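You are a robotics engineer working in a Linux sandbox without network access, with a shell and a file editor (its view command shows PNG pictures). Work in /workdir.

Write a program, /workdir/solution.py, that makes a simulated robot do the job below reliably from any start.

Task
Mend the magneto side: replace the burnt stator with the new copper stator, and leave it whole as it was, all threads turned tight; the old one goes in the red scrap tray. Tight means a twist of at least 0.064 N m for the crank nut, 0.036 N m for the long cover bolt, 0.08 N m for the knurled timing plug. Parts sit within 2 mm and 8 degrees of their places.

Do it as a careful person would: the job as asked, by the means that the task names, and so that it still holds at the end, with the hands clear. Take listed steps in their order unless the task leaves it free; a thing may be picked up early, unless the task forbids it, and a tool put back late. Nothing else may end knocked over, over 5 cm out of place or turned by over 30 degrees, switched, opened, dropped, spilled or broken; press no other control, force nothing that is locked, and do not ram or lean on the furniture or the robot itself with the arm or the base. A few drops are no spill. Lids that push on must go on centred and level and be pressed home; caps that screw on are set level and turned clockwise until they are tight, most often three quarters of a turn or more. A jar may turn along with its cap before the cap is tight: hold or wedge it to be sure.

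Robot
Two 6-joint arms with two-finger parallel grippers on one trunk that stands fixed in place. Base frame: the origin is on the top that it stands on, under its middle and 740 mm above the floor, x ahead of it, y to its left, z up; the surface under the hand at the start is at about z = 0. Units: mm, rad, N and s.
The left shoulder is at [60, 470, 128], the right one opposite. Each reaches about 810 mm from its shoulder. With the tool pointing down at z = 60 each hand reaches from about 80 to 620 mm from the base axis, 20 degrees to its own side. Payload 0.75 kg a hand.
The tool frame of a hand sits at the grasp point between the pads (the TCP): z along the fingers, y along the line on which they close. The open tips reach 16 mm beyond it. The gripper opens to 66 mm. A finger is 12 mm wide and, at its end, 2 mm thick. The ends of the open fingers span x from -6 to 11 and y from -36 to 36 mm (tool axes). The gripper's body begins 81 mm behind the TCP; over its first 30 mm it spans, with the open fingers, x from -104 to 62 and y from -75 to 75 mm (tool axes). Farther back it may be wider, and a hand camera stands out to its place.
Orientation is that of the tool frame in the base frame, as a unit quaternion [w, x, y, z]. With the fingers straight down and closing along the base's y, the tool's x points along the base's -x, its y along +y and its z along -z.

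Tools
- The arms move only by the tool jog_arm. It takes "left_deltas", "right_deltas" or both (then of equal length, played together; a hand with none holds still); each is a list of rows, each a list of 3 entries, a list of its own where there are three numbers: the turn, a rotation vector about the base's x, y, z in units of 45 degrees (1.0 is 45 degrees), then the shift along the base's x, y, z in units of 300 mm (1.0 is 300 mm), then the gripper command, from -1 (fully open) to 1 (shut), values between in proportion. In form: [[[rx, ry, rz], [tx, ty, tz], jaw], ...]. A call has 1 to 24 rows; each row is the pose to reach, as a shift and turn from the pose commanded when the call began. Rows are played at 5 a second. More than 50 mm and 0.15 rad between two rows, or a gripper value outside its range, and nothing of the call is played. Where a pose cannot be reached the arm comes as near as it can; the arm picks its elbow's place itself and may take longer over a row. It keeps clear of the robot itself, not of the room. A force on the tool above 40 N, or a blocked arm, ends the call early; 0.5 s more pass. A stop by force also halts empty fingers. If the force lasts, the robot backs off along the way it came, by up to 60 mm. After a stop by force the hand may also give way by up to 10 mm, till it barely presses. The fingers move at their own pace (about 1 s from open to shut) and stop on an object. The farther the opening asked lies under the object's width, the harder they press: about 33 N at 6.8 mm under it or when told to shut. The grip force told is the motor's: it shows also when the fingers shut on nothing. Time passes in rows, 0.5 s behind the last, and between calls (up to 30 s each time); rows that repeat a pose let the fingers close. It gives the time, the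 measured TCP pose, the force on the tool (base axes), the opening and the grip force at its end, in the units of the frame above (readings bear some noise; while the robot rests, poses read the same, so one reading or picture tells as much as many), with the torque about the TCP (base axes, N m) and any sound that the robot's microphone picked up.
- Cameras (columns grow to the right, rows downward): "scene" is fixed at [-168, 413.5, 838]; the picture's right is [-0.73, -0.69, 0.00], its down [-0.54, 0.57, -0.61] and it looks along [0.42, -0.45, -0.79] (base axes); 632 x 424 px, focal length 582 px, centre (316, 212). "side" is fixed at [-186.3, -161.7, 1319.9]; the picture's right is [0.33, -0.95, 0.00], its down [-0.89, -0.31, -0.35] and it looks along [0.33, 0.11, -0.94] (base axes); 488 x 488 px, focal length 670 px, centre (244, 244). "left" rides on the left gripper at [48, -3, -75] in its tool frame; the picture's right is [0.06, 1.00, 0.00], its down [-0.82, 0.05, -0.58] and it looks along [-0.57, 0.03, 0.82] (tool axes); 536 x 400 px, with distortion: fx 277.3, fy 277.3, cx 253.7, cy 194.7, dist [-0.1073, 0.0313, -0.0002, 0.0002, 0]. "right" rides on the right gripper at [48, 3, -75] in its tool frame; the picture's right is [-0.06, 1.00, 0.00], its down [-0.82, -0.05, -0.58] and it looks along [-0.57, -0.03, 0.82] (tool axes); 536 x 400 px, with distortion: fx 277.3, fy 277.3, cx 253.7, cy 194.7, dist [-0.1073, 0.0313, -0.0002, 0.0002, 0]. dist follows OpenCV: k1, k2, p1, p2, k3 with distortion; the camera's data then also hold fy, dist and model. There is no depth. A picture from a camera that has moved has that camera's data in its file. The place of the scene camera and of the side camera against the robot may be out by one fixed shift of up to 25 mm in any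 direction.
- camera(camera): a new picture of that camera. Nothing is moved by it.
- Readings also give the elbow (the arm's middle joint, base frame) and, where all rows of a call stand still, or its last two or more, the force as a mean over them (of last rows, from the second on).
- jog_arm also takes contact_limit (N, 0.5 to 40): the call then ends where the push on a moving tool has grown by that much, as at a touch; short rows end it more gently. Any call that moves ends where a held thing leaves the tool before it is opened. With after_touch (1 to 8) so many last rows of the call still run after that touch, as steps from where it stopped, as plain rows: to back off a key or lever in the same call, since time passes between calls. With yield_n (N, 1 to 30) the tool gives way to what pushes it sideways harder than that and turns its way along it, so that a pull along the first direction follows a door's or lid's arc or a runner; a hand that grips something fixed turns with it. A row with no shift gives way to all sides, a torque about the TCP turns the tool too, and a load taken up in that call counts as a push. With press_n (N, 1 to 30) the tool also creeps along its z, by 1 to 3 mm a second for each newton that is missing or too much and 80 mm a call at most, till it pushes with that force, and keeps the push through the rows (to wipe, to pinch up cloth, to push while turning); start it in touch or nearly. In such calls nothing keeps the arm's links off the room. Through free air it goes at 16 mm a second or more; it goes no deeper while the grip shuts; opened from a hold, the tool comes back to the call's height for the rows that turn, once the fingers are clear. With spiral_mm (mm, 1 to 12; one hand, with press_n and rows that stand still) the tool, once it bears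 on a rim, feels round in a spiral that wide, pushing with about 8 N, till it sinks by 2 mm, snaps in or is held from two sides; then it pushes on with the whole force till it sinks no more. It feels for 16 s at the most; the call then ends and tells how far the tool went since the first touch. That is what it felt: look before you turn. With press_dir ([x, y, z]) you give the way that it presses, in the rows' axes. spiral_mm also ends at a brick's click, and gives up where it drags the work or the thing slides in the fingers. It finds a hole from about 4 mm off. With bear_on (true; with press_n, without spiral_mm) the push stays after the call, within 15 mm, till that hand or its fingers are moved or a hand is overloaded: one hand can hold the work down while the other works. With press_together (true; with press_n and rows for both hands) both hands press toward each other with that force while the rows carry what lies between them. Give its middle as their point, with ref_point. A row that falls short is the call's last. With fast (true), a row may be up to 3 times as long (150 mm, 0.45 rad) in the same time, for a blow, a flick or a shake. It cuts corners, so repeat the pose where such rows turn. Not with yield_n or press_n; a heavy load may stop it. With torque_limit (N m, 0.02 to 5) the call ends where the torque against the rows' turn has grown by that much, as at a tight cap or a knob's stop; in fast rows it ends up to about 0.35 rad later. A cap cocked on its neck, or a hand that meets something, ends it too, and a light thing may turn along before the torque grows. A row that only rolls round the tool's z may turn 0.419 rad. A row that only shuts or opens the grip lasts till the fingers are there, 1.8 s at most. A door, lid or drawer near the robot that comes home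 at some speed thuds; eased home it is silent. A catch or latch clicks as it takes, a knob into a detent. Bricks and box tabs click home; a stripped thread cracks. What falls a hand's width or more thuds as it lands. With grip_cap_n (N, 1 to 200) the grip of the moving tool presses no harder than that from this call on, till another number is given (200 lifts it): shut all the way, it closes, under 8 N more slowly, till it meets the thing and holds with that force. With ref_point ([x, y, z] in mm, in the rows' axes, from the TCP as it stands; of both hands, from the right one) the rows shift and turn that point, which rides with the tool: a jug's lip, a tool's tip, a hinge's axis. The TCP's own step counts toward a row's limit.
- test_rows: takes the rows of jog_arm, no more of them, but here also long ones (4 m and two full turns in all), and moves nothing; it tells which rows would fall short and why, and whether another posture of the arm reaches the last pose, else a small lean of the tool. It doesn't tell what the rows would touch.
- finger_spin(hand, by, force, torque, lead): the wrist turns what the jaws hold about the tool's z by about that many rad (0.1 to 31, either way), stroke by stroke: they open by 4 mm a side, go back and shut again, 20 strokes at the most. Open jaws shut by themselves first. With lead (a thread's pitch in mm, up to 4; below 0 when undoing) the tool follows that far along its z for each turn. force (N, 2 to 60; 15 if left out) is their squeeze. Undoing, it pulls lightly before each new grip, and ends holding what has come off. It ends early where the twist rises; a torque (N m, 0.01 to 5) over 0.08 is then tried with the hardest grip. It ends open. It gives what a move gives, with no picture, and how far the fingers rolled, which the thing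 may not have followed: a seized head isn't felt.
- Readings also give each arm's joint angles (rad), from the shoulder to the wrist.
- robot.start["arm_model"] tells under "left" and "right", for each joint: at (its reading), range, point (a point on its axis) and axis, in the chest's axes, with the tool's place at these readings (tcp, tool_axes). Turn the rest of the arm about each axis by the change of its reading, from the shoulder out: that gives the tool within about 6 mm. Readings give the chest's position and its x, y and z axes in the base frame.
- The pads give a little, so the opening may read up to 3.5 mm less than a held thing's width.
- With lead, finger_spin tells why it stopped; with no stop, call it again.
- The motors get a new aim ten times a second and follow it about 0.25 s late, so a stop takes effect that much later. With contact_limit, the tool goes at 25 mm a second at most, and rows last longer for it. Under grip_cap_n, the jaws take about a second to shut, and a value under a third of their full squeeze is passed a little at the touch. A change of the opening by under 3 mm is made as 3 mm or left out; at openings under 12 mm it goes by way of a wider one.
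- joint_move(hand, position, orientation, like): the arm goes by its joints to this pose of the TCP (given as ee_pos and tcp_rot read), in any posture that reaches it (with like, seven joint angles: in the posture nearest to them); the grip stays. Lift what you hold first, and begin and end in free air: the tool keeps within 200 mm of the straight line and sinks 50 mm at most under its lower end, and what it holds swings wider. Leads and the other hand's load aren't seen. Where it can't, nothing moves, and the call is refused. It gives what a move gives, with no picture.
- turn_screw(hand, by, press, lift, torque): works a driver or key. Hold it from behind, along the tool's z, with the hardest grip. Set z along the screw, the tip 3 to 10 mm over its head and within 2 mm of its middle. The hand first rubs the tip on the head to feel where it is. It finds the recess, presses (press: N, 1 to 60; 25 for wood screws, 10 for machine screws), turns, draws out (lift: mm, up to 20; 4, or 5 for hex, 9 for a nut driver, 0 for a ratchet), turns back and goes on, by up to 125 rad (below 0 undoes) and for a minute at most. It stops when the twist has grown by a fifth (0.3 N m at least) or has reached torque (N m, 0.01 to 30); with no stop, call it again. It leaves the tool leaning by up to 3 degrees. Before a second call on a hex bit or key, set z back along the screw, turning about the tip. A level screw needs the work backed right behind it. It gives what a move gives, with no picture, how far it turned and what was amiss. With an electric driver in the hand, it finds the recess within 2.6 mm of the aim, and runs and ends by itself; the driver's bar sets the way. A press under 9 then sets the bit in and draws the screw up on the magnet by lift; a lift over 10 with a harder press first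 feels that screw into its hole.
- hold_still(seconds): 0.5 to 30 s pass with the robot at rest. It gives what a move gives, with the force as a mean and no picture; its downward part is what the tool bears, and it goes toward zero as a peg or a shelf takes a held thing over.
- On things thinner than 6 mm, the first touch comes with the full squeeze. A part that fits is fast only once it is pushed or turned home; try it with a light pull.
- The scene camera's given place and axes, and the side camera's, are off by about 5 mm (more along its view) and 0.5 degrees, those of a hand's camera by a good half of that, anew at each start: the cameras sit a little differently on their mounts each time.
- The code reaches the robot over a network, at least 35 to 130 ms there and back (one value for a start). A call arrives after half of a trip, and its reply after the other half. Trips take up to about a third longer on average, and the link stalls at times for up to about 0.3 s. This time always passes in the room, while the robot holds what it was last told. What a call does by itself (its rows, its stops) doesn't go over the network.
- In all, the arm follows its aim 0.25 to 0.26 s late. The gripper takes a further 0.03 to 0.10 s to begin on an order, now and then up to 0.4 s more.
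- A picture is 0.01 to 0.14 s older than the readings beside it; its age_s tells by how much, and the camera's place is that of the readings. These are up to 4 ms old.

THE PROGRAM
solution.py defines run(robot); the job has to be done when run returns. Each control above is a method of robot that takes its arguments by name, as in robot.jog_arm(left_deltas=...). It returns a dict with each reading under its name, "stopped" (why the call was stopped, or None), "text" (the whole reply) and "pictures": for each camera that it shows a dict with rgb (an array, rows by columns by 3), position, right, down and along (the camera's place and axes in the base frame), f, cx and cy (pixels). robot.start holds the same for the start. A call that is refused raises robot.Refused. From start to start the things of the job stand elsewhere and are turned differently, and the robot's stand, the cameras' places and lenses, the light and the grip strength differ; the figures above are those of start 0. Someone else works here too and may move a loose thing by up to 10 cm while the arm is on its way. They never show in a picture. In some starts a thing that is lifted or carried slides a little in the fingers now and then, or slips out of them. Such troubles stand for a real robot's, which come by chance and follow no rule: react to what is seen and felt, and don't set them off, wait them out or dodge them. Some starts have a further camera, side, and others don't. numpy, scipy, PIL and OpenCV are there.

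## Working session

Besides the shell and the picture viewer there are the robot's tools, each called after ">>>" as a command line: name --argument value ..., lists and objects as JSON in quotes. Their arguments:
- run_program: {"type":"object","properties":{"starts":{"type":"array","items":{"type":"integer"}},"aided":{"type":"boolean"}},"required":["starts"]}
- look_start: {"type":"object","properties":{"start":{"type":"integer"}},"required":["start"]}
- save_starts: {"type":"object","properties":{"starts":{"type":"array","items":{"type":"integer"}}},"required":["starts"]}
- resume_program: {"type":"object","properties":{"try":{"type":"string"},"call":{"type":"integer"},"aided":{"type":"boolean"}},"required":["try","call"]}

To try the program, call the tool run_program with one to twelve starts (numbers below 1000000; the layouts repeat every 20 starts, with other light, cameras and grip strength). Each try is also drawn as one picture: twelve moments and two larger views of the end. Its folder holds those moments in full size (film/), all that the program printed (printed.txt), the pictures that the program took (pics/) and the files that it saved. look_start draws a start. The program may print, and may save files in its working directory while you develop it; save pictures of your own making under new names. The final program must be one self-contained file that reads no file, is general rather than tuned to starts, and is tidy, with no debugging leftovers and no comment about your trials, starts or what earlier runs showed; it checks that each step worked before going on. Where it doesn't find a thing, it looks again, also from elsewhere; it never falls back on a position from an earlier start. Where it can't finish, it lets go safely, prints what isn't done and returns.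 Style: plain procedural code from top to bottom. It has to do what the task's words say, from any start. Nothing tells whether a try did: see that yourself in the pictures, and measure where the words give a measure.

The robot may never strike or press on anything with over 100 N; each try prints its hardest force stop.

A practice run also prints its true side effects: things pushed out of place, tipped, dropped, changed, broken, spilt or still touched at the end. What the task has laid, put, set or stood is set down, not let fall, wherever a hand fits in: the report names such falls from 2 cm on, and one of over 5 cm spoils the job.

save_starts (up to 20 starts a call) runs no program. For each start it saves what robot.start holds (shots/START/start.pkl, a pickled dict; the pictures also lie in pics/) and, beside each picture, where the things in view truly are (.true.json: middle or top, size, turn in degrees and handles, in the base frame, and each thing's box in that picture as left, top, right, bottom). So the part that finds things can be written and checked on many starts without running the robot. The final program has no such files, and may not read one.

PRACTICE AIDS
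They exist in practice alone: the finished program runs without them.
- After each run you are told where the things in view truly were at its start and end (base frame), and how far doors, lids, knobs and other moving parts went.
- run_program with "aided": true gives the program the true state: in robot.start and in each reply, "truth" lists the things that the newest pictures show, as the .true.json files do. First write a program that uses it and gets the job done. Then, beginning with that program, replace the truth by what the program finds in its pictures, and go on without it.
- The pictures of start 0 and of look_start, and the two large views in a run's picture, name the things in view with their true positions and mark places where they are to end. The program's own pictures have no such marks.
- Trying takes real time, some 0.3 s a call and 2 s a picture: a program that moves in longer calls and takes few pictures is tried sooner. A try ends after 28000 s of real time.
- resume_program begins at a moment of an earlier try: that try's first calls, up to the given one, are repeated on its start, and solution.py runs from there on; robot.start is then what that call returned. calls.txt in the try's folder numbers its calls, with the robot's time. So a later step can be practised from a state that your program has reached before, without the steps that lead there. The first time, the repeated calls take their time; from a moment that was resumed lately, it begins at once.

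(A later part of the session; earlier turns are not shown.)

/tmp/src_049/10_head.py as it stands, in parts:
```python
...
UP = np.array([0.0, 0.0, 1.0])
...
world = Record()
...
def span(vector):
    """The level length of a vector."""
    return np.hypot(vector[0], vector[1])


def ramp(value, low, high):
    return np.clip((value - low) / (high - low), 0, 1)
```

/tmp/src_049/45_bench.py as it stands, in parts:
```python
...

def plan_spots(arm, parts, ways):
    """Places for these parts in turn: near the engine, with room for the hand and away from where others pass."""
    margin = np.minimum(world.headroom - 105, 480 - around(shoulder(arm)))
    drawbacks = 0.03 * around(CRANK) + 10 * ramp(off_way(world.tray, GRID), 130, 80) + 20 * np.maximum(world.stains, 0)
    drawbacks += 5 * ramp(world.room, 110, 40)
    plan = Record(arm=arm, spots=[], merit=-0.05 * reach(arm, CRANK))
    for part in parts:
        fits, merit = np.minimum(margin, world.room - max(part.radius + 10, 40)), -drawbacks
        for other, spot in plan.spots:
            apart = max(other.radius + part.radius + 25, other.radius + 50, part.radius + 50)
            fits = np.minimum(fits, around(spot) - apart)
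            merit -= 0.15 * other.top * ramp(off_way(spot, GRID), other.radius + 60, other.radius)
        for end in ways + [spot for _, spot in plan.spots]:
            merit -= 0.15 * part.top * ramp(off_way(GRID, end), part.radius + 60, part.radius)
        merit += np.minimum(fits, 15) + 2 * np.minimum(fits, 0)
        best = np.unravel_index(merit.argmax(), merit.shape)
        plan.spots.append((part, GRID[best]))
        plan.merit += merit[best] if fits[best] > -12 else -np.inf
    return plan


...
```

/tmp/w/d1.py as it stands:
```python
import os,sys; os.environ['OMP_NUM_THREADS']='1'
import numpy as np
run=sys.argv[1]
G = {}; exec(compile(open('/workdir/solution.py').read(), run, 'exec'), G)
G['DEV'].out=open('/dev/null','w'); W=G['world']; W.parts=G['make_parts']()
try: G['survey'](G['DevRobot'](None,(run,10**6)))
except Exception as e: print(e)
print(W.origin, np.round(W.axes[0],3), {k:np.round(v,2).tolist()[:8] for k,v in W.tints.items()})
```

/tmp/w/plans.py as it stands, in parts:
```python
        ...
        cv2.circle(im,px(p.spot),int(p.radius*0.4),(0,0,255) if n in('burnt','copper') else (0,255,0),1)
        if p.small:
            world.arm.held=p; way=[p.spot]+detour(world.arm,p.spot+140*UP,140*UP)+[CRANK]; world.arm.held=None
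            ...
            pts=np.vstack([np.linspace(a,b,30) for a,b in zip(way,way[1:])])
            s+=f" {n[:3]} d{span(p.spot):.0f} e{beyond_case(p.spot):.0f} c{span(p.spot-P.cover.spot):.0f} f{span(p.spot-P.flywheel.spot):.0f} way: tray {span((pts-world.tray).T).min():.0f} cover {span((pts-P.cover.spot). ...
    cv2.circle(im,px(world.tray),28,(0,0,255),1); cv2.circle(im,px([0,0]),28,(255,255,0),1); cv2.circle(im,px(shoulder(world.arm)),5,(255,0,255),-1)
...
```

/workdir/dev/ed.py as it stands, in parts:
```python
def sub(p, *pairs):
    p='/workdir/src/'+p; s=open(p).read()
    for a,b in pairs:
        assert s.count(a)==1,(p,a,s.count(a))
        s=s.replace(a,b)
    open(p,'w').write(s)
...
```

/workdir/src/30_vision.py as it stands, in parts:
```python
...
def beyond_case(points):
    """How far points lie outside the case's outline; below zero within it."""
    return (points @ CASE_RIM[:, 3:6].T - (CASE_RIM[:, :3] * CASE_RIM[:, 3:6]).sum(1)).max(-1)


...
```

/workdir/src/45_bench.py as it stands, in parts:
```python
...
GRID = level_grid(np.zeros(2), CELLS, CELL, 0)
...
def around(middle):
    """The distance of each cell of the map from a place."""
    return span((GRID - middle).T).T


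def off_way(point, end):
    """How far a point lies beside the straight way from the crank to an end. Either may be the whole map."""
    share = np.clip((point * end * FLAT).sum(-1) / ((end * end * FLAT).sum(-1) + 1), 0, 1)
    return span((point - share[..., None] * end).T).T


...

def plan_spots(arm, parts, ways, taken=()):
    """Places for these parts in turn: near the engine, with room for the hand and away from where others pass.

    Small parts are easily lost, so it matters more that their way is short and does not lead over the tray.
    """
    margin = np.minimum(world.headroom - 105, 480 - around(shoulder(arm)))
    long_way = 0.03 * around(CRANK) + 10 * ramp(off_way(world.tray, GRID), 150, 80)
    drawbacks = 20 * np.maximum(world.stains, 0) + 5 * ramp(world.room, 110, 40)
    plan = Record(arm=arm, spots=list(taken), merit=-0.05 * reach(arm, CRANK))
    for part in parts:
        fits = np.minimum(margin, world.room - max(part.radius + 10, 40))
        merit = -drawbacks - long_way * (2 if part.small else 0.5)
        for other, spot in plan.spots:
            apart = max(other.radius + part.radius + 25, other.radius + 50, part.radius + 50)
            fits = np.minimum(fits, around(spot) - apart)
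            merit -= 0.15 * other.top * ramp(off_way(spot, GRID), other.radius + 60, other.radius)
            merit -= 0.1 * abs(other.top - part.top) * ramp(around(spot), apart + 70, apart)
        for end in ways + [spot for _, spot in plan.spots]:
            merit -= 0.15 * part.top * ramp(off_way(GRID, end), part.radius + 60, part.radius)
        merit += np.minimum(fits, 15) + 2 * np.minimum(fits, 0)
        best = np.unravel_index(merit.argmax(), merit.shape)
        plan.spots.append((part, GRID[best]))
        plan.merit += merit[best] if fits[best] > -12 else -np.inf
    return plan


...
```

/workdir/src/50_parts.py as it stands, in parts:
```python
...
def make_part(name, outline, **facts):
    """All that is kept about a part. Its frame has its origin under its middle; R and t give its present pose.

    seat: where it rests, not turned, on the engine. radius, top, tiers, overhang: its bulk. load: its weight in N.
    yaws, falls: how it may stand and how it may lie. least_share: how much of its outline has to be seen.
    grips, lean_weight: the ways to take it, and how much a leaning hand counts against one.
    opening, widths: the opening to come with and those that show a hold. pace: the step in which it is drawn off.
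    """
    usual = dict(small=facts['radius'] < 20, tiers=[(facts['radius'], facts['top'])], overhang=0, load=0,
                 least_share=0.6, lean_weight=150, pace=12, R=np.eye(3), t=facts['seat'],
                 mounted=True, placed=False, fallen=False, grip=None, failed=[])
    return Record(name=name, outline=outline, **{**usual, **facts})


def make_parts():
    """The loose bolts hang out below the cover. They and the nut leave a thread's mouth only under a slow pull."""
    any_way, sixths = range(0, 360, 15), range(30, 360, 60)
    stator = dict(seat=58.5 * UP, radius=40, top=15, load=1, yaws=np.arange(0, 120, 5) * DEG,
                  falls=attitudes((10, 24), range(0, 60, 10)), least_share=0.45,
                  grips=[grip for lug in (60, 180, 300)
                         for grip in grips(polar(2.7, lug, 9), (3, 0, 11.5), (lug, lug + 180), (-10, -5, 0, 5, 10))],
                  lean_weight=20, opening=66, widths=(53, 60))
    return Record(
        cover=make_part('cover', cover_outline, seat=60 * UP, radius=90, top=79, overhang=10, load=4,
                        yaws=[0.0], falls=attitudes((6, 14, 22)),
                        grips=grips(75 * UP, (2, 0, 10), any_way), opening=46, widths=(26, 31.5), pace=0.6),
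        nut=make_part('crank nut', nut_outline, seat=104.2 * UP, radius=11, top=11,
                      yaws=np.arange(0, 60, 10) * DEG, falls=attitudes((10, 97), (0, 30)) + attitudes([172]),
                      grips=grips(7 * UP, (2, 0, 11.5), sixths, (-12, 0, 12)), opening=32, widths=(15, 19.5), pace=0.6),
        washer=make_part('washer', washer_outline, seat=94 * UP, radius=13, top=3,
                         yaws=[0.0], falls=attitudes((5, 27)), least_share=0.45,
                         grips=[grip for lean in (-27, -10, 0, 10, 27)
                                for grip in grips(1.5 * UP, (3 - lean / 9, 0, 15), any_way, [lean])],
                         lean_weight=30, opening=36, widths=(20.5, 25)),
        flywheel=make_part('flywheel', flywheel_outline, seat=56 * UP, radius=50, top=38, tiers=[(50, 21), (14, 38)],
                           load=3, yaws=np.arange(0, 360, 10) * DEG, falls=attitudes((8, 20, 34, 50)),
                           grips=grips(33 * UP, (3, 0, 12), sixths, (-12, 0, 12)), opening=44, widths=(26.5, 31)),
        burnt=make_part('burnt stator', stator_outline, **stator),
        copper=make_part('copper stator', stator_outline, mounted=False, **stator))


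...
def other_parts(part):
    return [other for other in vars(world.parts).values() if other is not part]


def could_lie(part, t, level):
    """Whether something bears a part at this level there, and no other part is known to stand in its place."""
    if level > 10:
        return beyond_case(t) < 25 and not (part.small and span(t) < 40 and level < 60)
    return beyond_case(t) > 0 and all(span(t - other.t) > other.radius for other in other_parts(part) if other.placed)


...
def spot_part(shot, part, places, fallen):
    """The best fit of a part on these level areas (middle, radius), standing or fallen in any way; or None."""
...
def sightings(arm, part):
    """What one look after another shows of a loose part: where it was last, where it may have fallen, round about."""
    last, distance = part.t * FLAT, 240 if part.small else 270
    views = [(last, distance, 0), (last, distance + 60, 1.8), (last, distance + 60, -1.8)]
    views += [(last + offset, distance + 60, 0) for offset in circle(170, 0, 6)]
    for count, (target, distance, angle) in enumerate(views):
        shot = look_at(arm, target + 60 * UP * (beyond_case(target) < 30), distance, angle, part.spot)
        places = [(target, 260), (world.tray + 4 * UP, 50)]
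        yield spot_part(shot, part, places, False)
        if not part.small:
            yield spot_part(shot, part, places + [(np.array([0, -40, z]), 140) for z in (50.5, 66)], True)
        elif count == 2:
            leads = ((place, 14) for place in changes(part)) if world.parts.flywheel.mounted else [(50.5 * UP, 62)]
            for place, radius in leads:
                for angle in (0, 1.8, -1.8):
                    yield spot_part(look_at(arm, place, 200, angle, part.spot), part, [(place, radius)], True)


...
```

View /tmp/w/s.png

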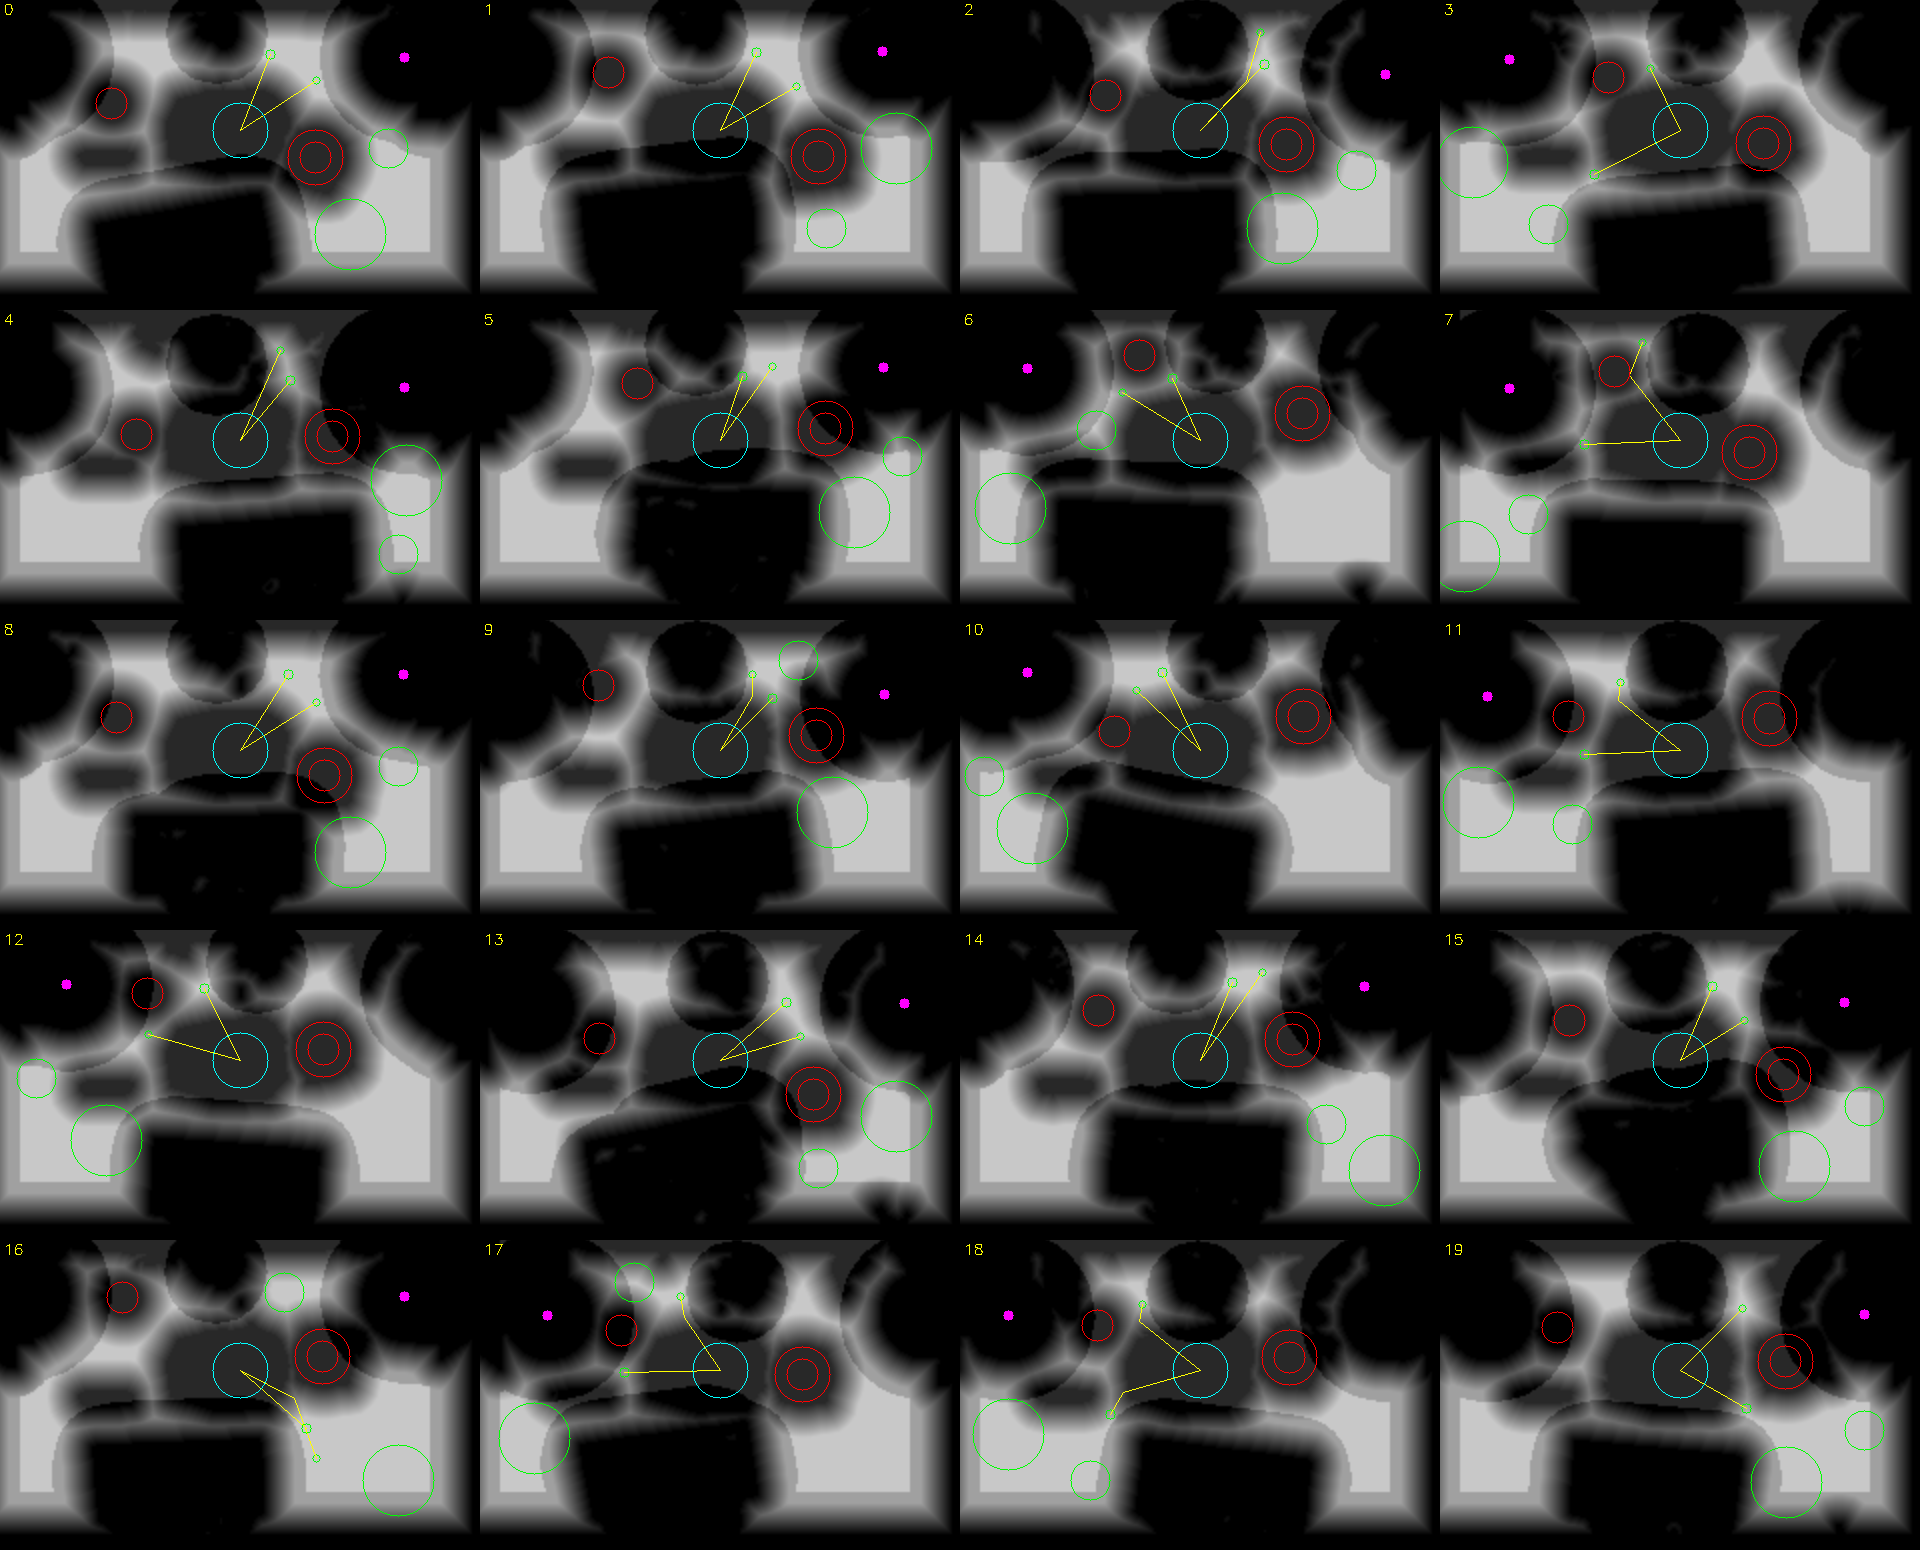

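```bash
cd /workdir; n=0; for r in runs/0[2-5]*_start*; do [ -f $r/log.txt ] || continue; grep -q "DROP\|drop_hook\|def drop" $r/solution.py && continue; grep -q "^RESUME = None" $r/solution.py || continue; grep -q "== refit the flywheel" $r/log.txt || continue; n=$((n+1)); grep "LOST.*left the fingers" $r/log.txt | sed "s/^/$(basename $r) /" | cut -c1-130; done | awk '{print}' ; ls -d runs/0[2-5]*_start* | wc -l; grep -h "Trying" runs/049*/printed.txt | sort | uniq -c
```

```text
034_start16 [589 994] LOST the washer left the fingers [ 99.7   99.51 139.25] T[185, 141, 57] y56 t0
034_start3 [348 610] LOST the flywheel left the fingers [  84.54 -490.06   62.13] T[77, -531, 19] y35 t0
035_start101 [428 686] LOST the flywheel left the fingers [-147.37  159.46  147.35] T[-137, 172, 19] y1 t0
035_start101 [545 825] LOST the nut left the fingers [  0.36  -0.05 138.84] T[0, 0, 110] y-92 t0
035_start107 [370 647] LOST the burnt stator left the fingers [  4.68   2.75 112.97] 
036_start113 [348 589] LOST the washer left the fingers [-119.51  118.34  133.57] T[-104, 105, 2] y-8 t0
036_start113 [401 657] LOST the flywheel left the fingers [ -0.95  -3.22 136.89] T[0, 0, 75] y-2 t0
036_start114 [721 1114] LOST the cover left the fingers [  4.13  -2.75 167.58] T[1, 7, 101] y8 t5
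039_start207 [349 615] LOST the washer left the fingers [  10.92 -238.14   30.84] T[7, -243, 2] y-2 t0
039_start216 [477 803] LOST the flywheel left the fingers [-212.94  176.98  130.25] T[-224, 180, 19] y0 t0
047_start301 [531 883] LOST the flywheel left the fingers [  0.98  -1.71 168.04] T[-17, 23, 91] y-9 t30
047_start304 [596 934] LOST the washer left the fingers [-50.3   71.85 134.52] T[-72, 118, 2] y26 t0
047_start306 [476 798] LOST the flywheel left the fingers [ -21.81 -253.04  129.4 ] T[-25, -256, 19] y-1 t0
047_start309 [439 742] LOST the burnt stator left the fingers [ -0.05  -6.04 111.43] T[0, 0, 67] y0 t0
047_start317 [361 636] LOST the washer left the fingers [-75.12 -46.96 135.69] T[-23, -26, 84] y-39 t0
047_start317 [614 1020] LOST the washer left the fingers [-105.92  -85.72   88.08] T[-97, -78, 2] y-11 t0
047_start317 [659 1096] LOST the washer left the fingers [-106.39  -77.24   86.87] T[-94, -73, 2] y27 t0
050_start1005 [375 646] LOST the washer left the fingers [147.28 330.1   32.31] T[153, 335, 2] y-1 t0
050_start1009 [422 721] LOST the flywheel left the fingers [  2.19  -5.68 137.06] T[0, 0, 75] y8 t0
129
      1 Trying again, because the cover does not go into its place as it is held.
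      1 Trying again, because the flywheel does not go into its place as it is held.
      3 Trying again, because the washer left the fingers.
```

```bash
cd /workdir; cat > /tmp/w/e.py <<'E'
exec(open('/workdir/dev/ed.py').read())
sub('45_bench.py',("long_way * (2 if part.small else 0.5)","long_way * part.care"),
("            merit -= 0.1 * abs(other.top - part.top) * ramp(around(spot), apart + 70, apart)\n","            merit -= 8 * (abs(other.top - part.top) > 50) * ramp(around(spot), apart + 70, apart)\n"),
('''away from where others pass.

    Small parts are easily lost, so it matters more that their way is short and does not lead over the tray.
    """''','''away from where others pass."""'''),
("10 * ramp(off_way(world.tray, GRID), 150, 80)","10 * ramp(off_way(world.tray, GRID), 150, 80)"))
sub('50_parts.py',("overhang=0, load=0,\n                 least_share=0.6,","overhang=0, load=0,\n                 care=1.5, least_share=0.6,"),
("top=79, overhang=10, load=4,","top=79, overhang=10, load=4, care=0.5,"),("load=3, yaws","load=3, care=1, yaws"))
E
python /tmp/w/e.py; sed -i 's/        if p.small:/        if n in ("nut","washer","flywheel"):/; s/e{beyond_case(p.spot):.0f} c{span(p.spot-P.cover.spot):.0f} f{span(p.spot-P.flywheel.spot):.0f} way: tray {span((pts-world.tray).T).min():.0f} cover {span((pts-P.cover.spot).T).min():.0f} fly {span((pts-P.flywheel.spot).T).min():.0f} |/e{beyond_case(p.spot):.0f} c{span(p.spot-P.cover.spot):.0f} tray {span((pts-world.tray).T).min():.0f} |/' /tmp/w/plans.py; python /tmp/w/plans.py
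```

```text
0 l  nut d290 e170 c519 tray 196 | was d219 e109 c496 tray 200 | fly d229 e130 c405 tray 166 |
1 l  nut d226 e108 c487 tray 247 | was d163 e63 c480 tray 256 | fly d221 e121 c375 tray 176 |
2 l  nut d287 e166 c465 tray 182 | was d230 e127 c391 tray 180 | fly d319 e204 c183 tray 58 |
3 r  nut d257 e145 c474 tray 211 | was d179 e69 c431 tray 211 | fly d261 e82 c225 tray 211 |
4 l  nut d252 e144 c467 tray 200 | was d200 e92 c393 tray 180 | fly d487 e385 c181 tray 72 |
5 l  nut d226 e114 c419 tray 199 | was d169 e68 c440 tray 240 | fly d457 e355 c184 tray 52 |
6 r  nut d229 e61 c403 tray 264 | was d170 e62 c519 tray 264 | fly d261 e81 c290 tray 264 |
7 r  nut d263 e155 c579 tray 176 | was d240 e64 c324 tray 176 | fly d423 e217 c177 tray 176 |
8 l  nut d227 e113 c470 tray 212 | was d164 e63 c465 tray 220 | fly d217 e115 c359 tray 150 |
9 l  nut d224 e109 c573 tray 199 | was d187 e87 c495 tray 141 | fly d320 e217 c180 tray 78 |
10 r  nut d265 e125 c448 tray 273 | was d224 e112 c518 tray 273 | fly d461 e257 c177 tray 273 |
11 r  nut d251 e113 c460 tray 237 | was d240 e64 c291 tray 237 | fly d327 e146 c241 tray 237 |
12 r  nut d243 e69 c301 tray 209 | was d201 e91 c483 tray 209 | fly d388 e175 c231 tray 209 |
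13 l  nut d261 e143 c509 tray 226 | was d220 e120 c431 tray 219 | fly d247 e141 c336 tray 141 |
14 l  nut d282 e170 c576 tray 153 | was d221 e109 c596 tray 186 | fly d353 e249 c181 tray 84 |
15 l  nut d226 e109 c471 tray 246 | was d195 e95 c392 tray 200 | fly d389 e282 c184 tray 22 |
16 l  nut d294 e181 c212 tray 128 | was d223 e118 c264 tray 137 | fly d224 e104 c554 tray 164 |
17 r  nut d240 e64 c279 tray 206 | was d210 e98 c509 tray 206 | fly d304 e156 c466 tray 206 |
18 r  nut d242 e114 c481 tray 227 | was d245 e68 c295 tray 227 | fly d319 e144 c250 tray 227 |
19 l  nut d268 e165 c212 tray 160 | was d190 e88 c289 tray 152 | fly d223 e120 c477 tray 175 |
```

View /tmp/w/s.png

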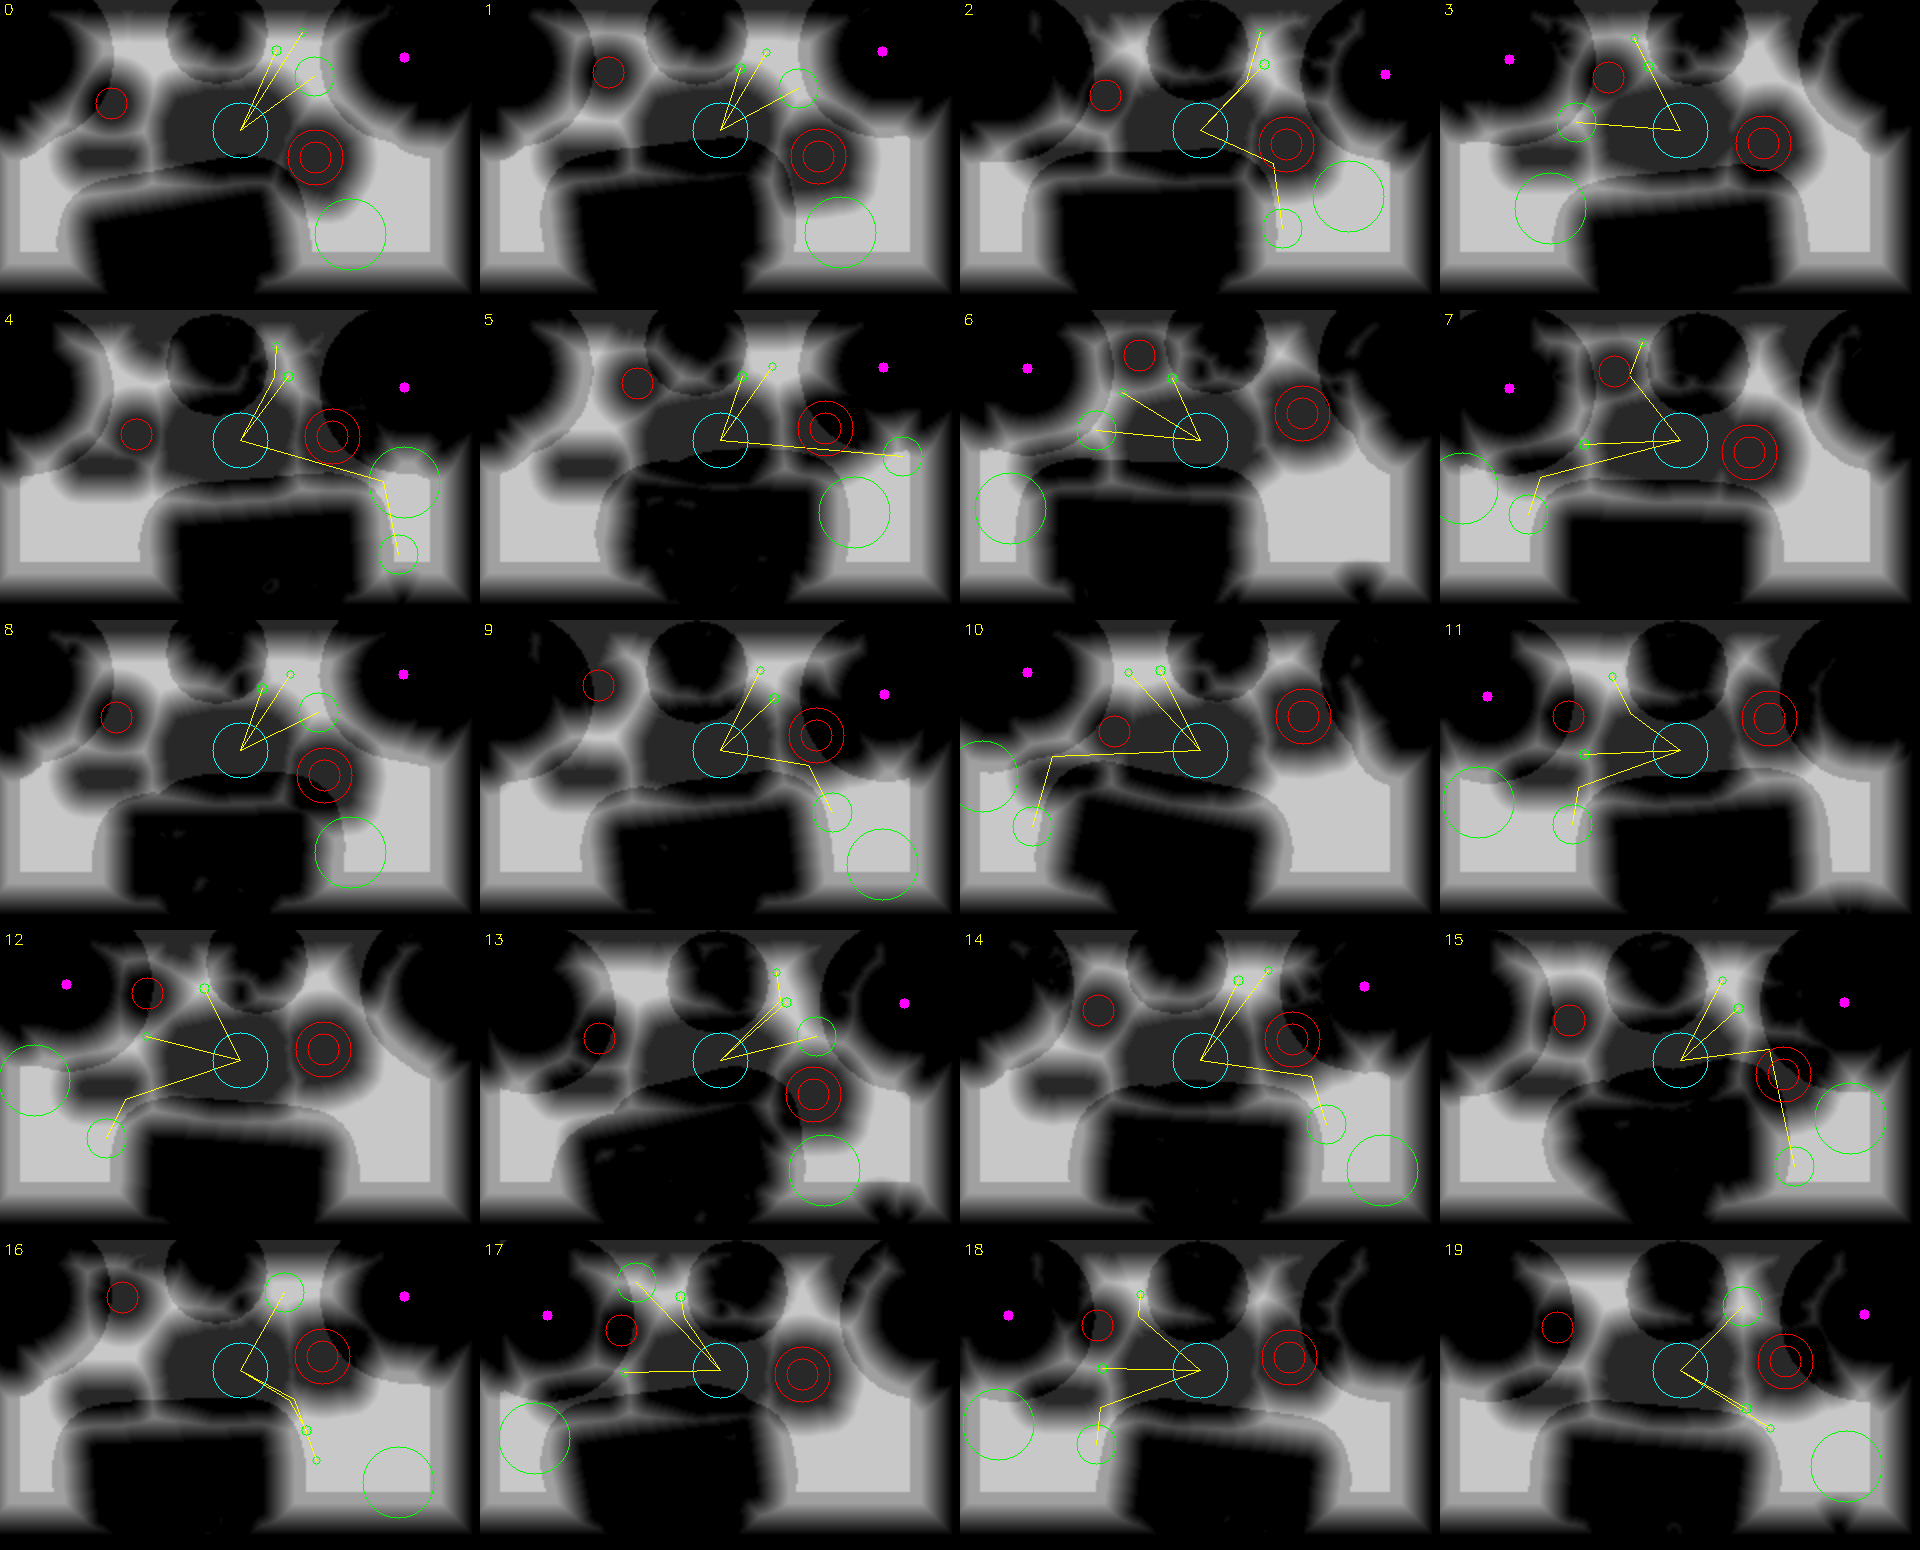

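```bash
cd /workdir; cat > /tmp/w/e.py <<'E'
exec(open('/workdir/dev/ed.py').read())
sub('45_bench.py',("def plan_spots(arm, parts, ways, taken=()):","def plan_spots(arm, parts, ways):"),("spots=list(taken)","spots=[]"))
sub('50_parts.py',('''        return beyond_case(t) < 25 and not (part.small and span(t) < 40 and level < 60)
    return beyond_case(t) > 0 and all(span(t - other.t) > other.radius for other in other_parts(part) if other.placed)
''','''        borne = beyond_case(t) < 25 if level > 40 else span(t - world.tray) < 90
        return borne and not (part.small and span(t) < 40 and level < 60)
    return beyond_case(t) > 0 and all(span(t - other.t) > min(other.radius, 75)
                                      for other in other_parts(part) if other.placed)
'''),('''            yield spot_part(shot, part, places + [(np.array([0, -40, z]), 140) for z in (50.5, 66)], True)
''','''            places += [(np.array([0, -40, z]), 140) for z in (50.5, 66)] + [(world.tray + 18 * UP, 70)]
            yield spot_part(shot, part, places, True)
'''),('''    grips, lean_weight: the ways''','''    care: how much a long way to its spot counts. grips, lean_weight: the ways'''))
sub('50_parts.py',('''    care: how much a long way to its spot counts. grips, lean_weight: the ways to take it, and how much a leaning hand counts against one.
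''','''    grips, lean_weight: the ways to take it, and how much a leaning hand counts against one.
    care: how much a long way counts against a place to park it.
'''))
E
python /tmp/w/e.py; ./build.sh; python /tmp/w/d1.py 050_start1006 2>&1 | tail -3; cat /tmp/w/dl.sh
```

```text
replay differs at 20: joint_move for camera
[237.05 -31.69   0.  ] [1. 0. 0.] {'scene': [[-0.1, -0.17], [-0.09, -0.15], [-0.09, -0.15]], 'left': [[-0.1, -0.17], [-0.07, -0.18], [-0.07, -0.18], [-0.06, -0.17], [-0.06, -0.17], [-0.08, -0.18], [-0.08, -0.18], [-0.12, -0.16]]}
#!/bin/bash
# summary of a drop batch
for d in /workdir/runs/$1_*; do echo "--- ${d##*_}"; grep -h "DROP\|RECOVERED\|FAILED\|STUCK\|Error\|STOP\|REFUSED\|leant" $d/log.txt | sed 's/; the commanded.*//; s/  */ /g' | cut -c1-120; done
```

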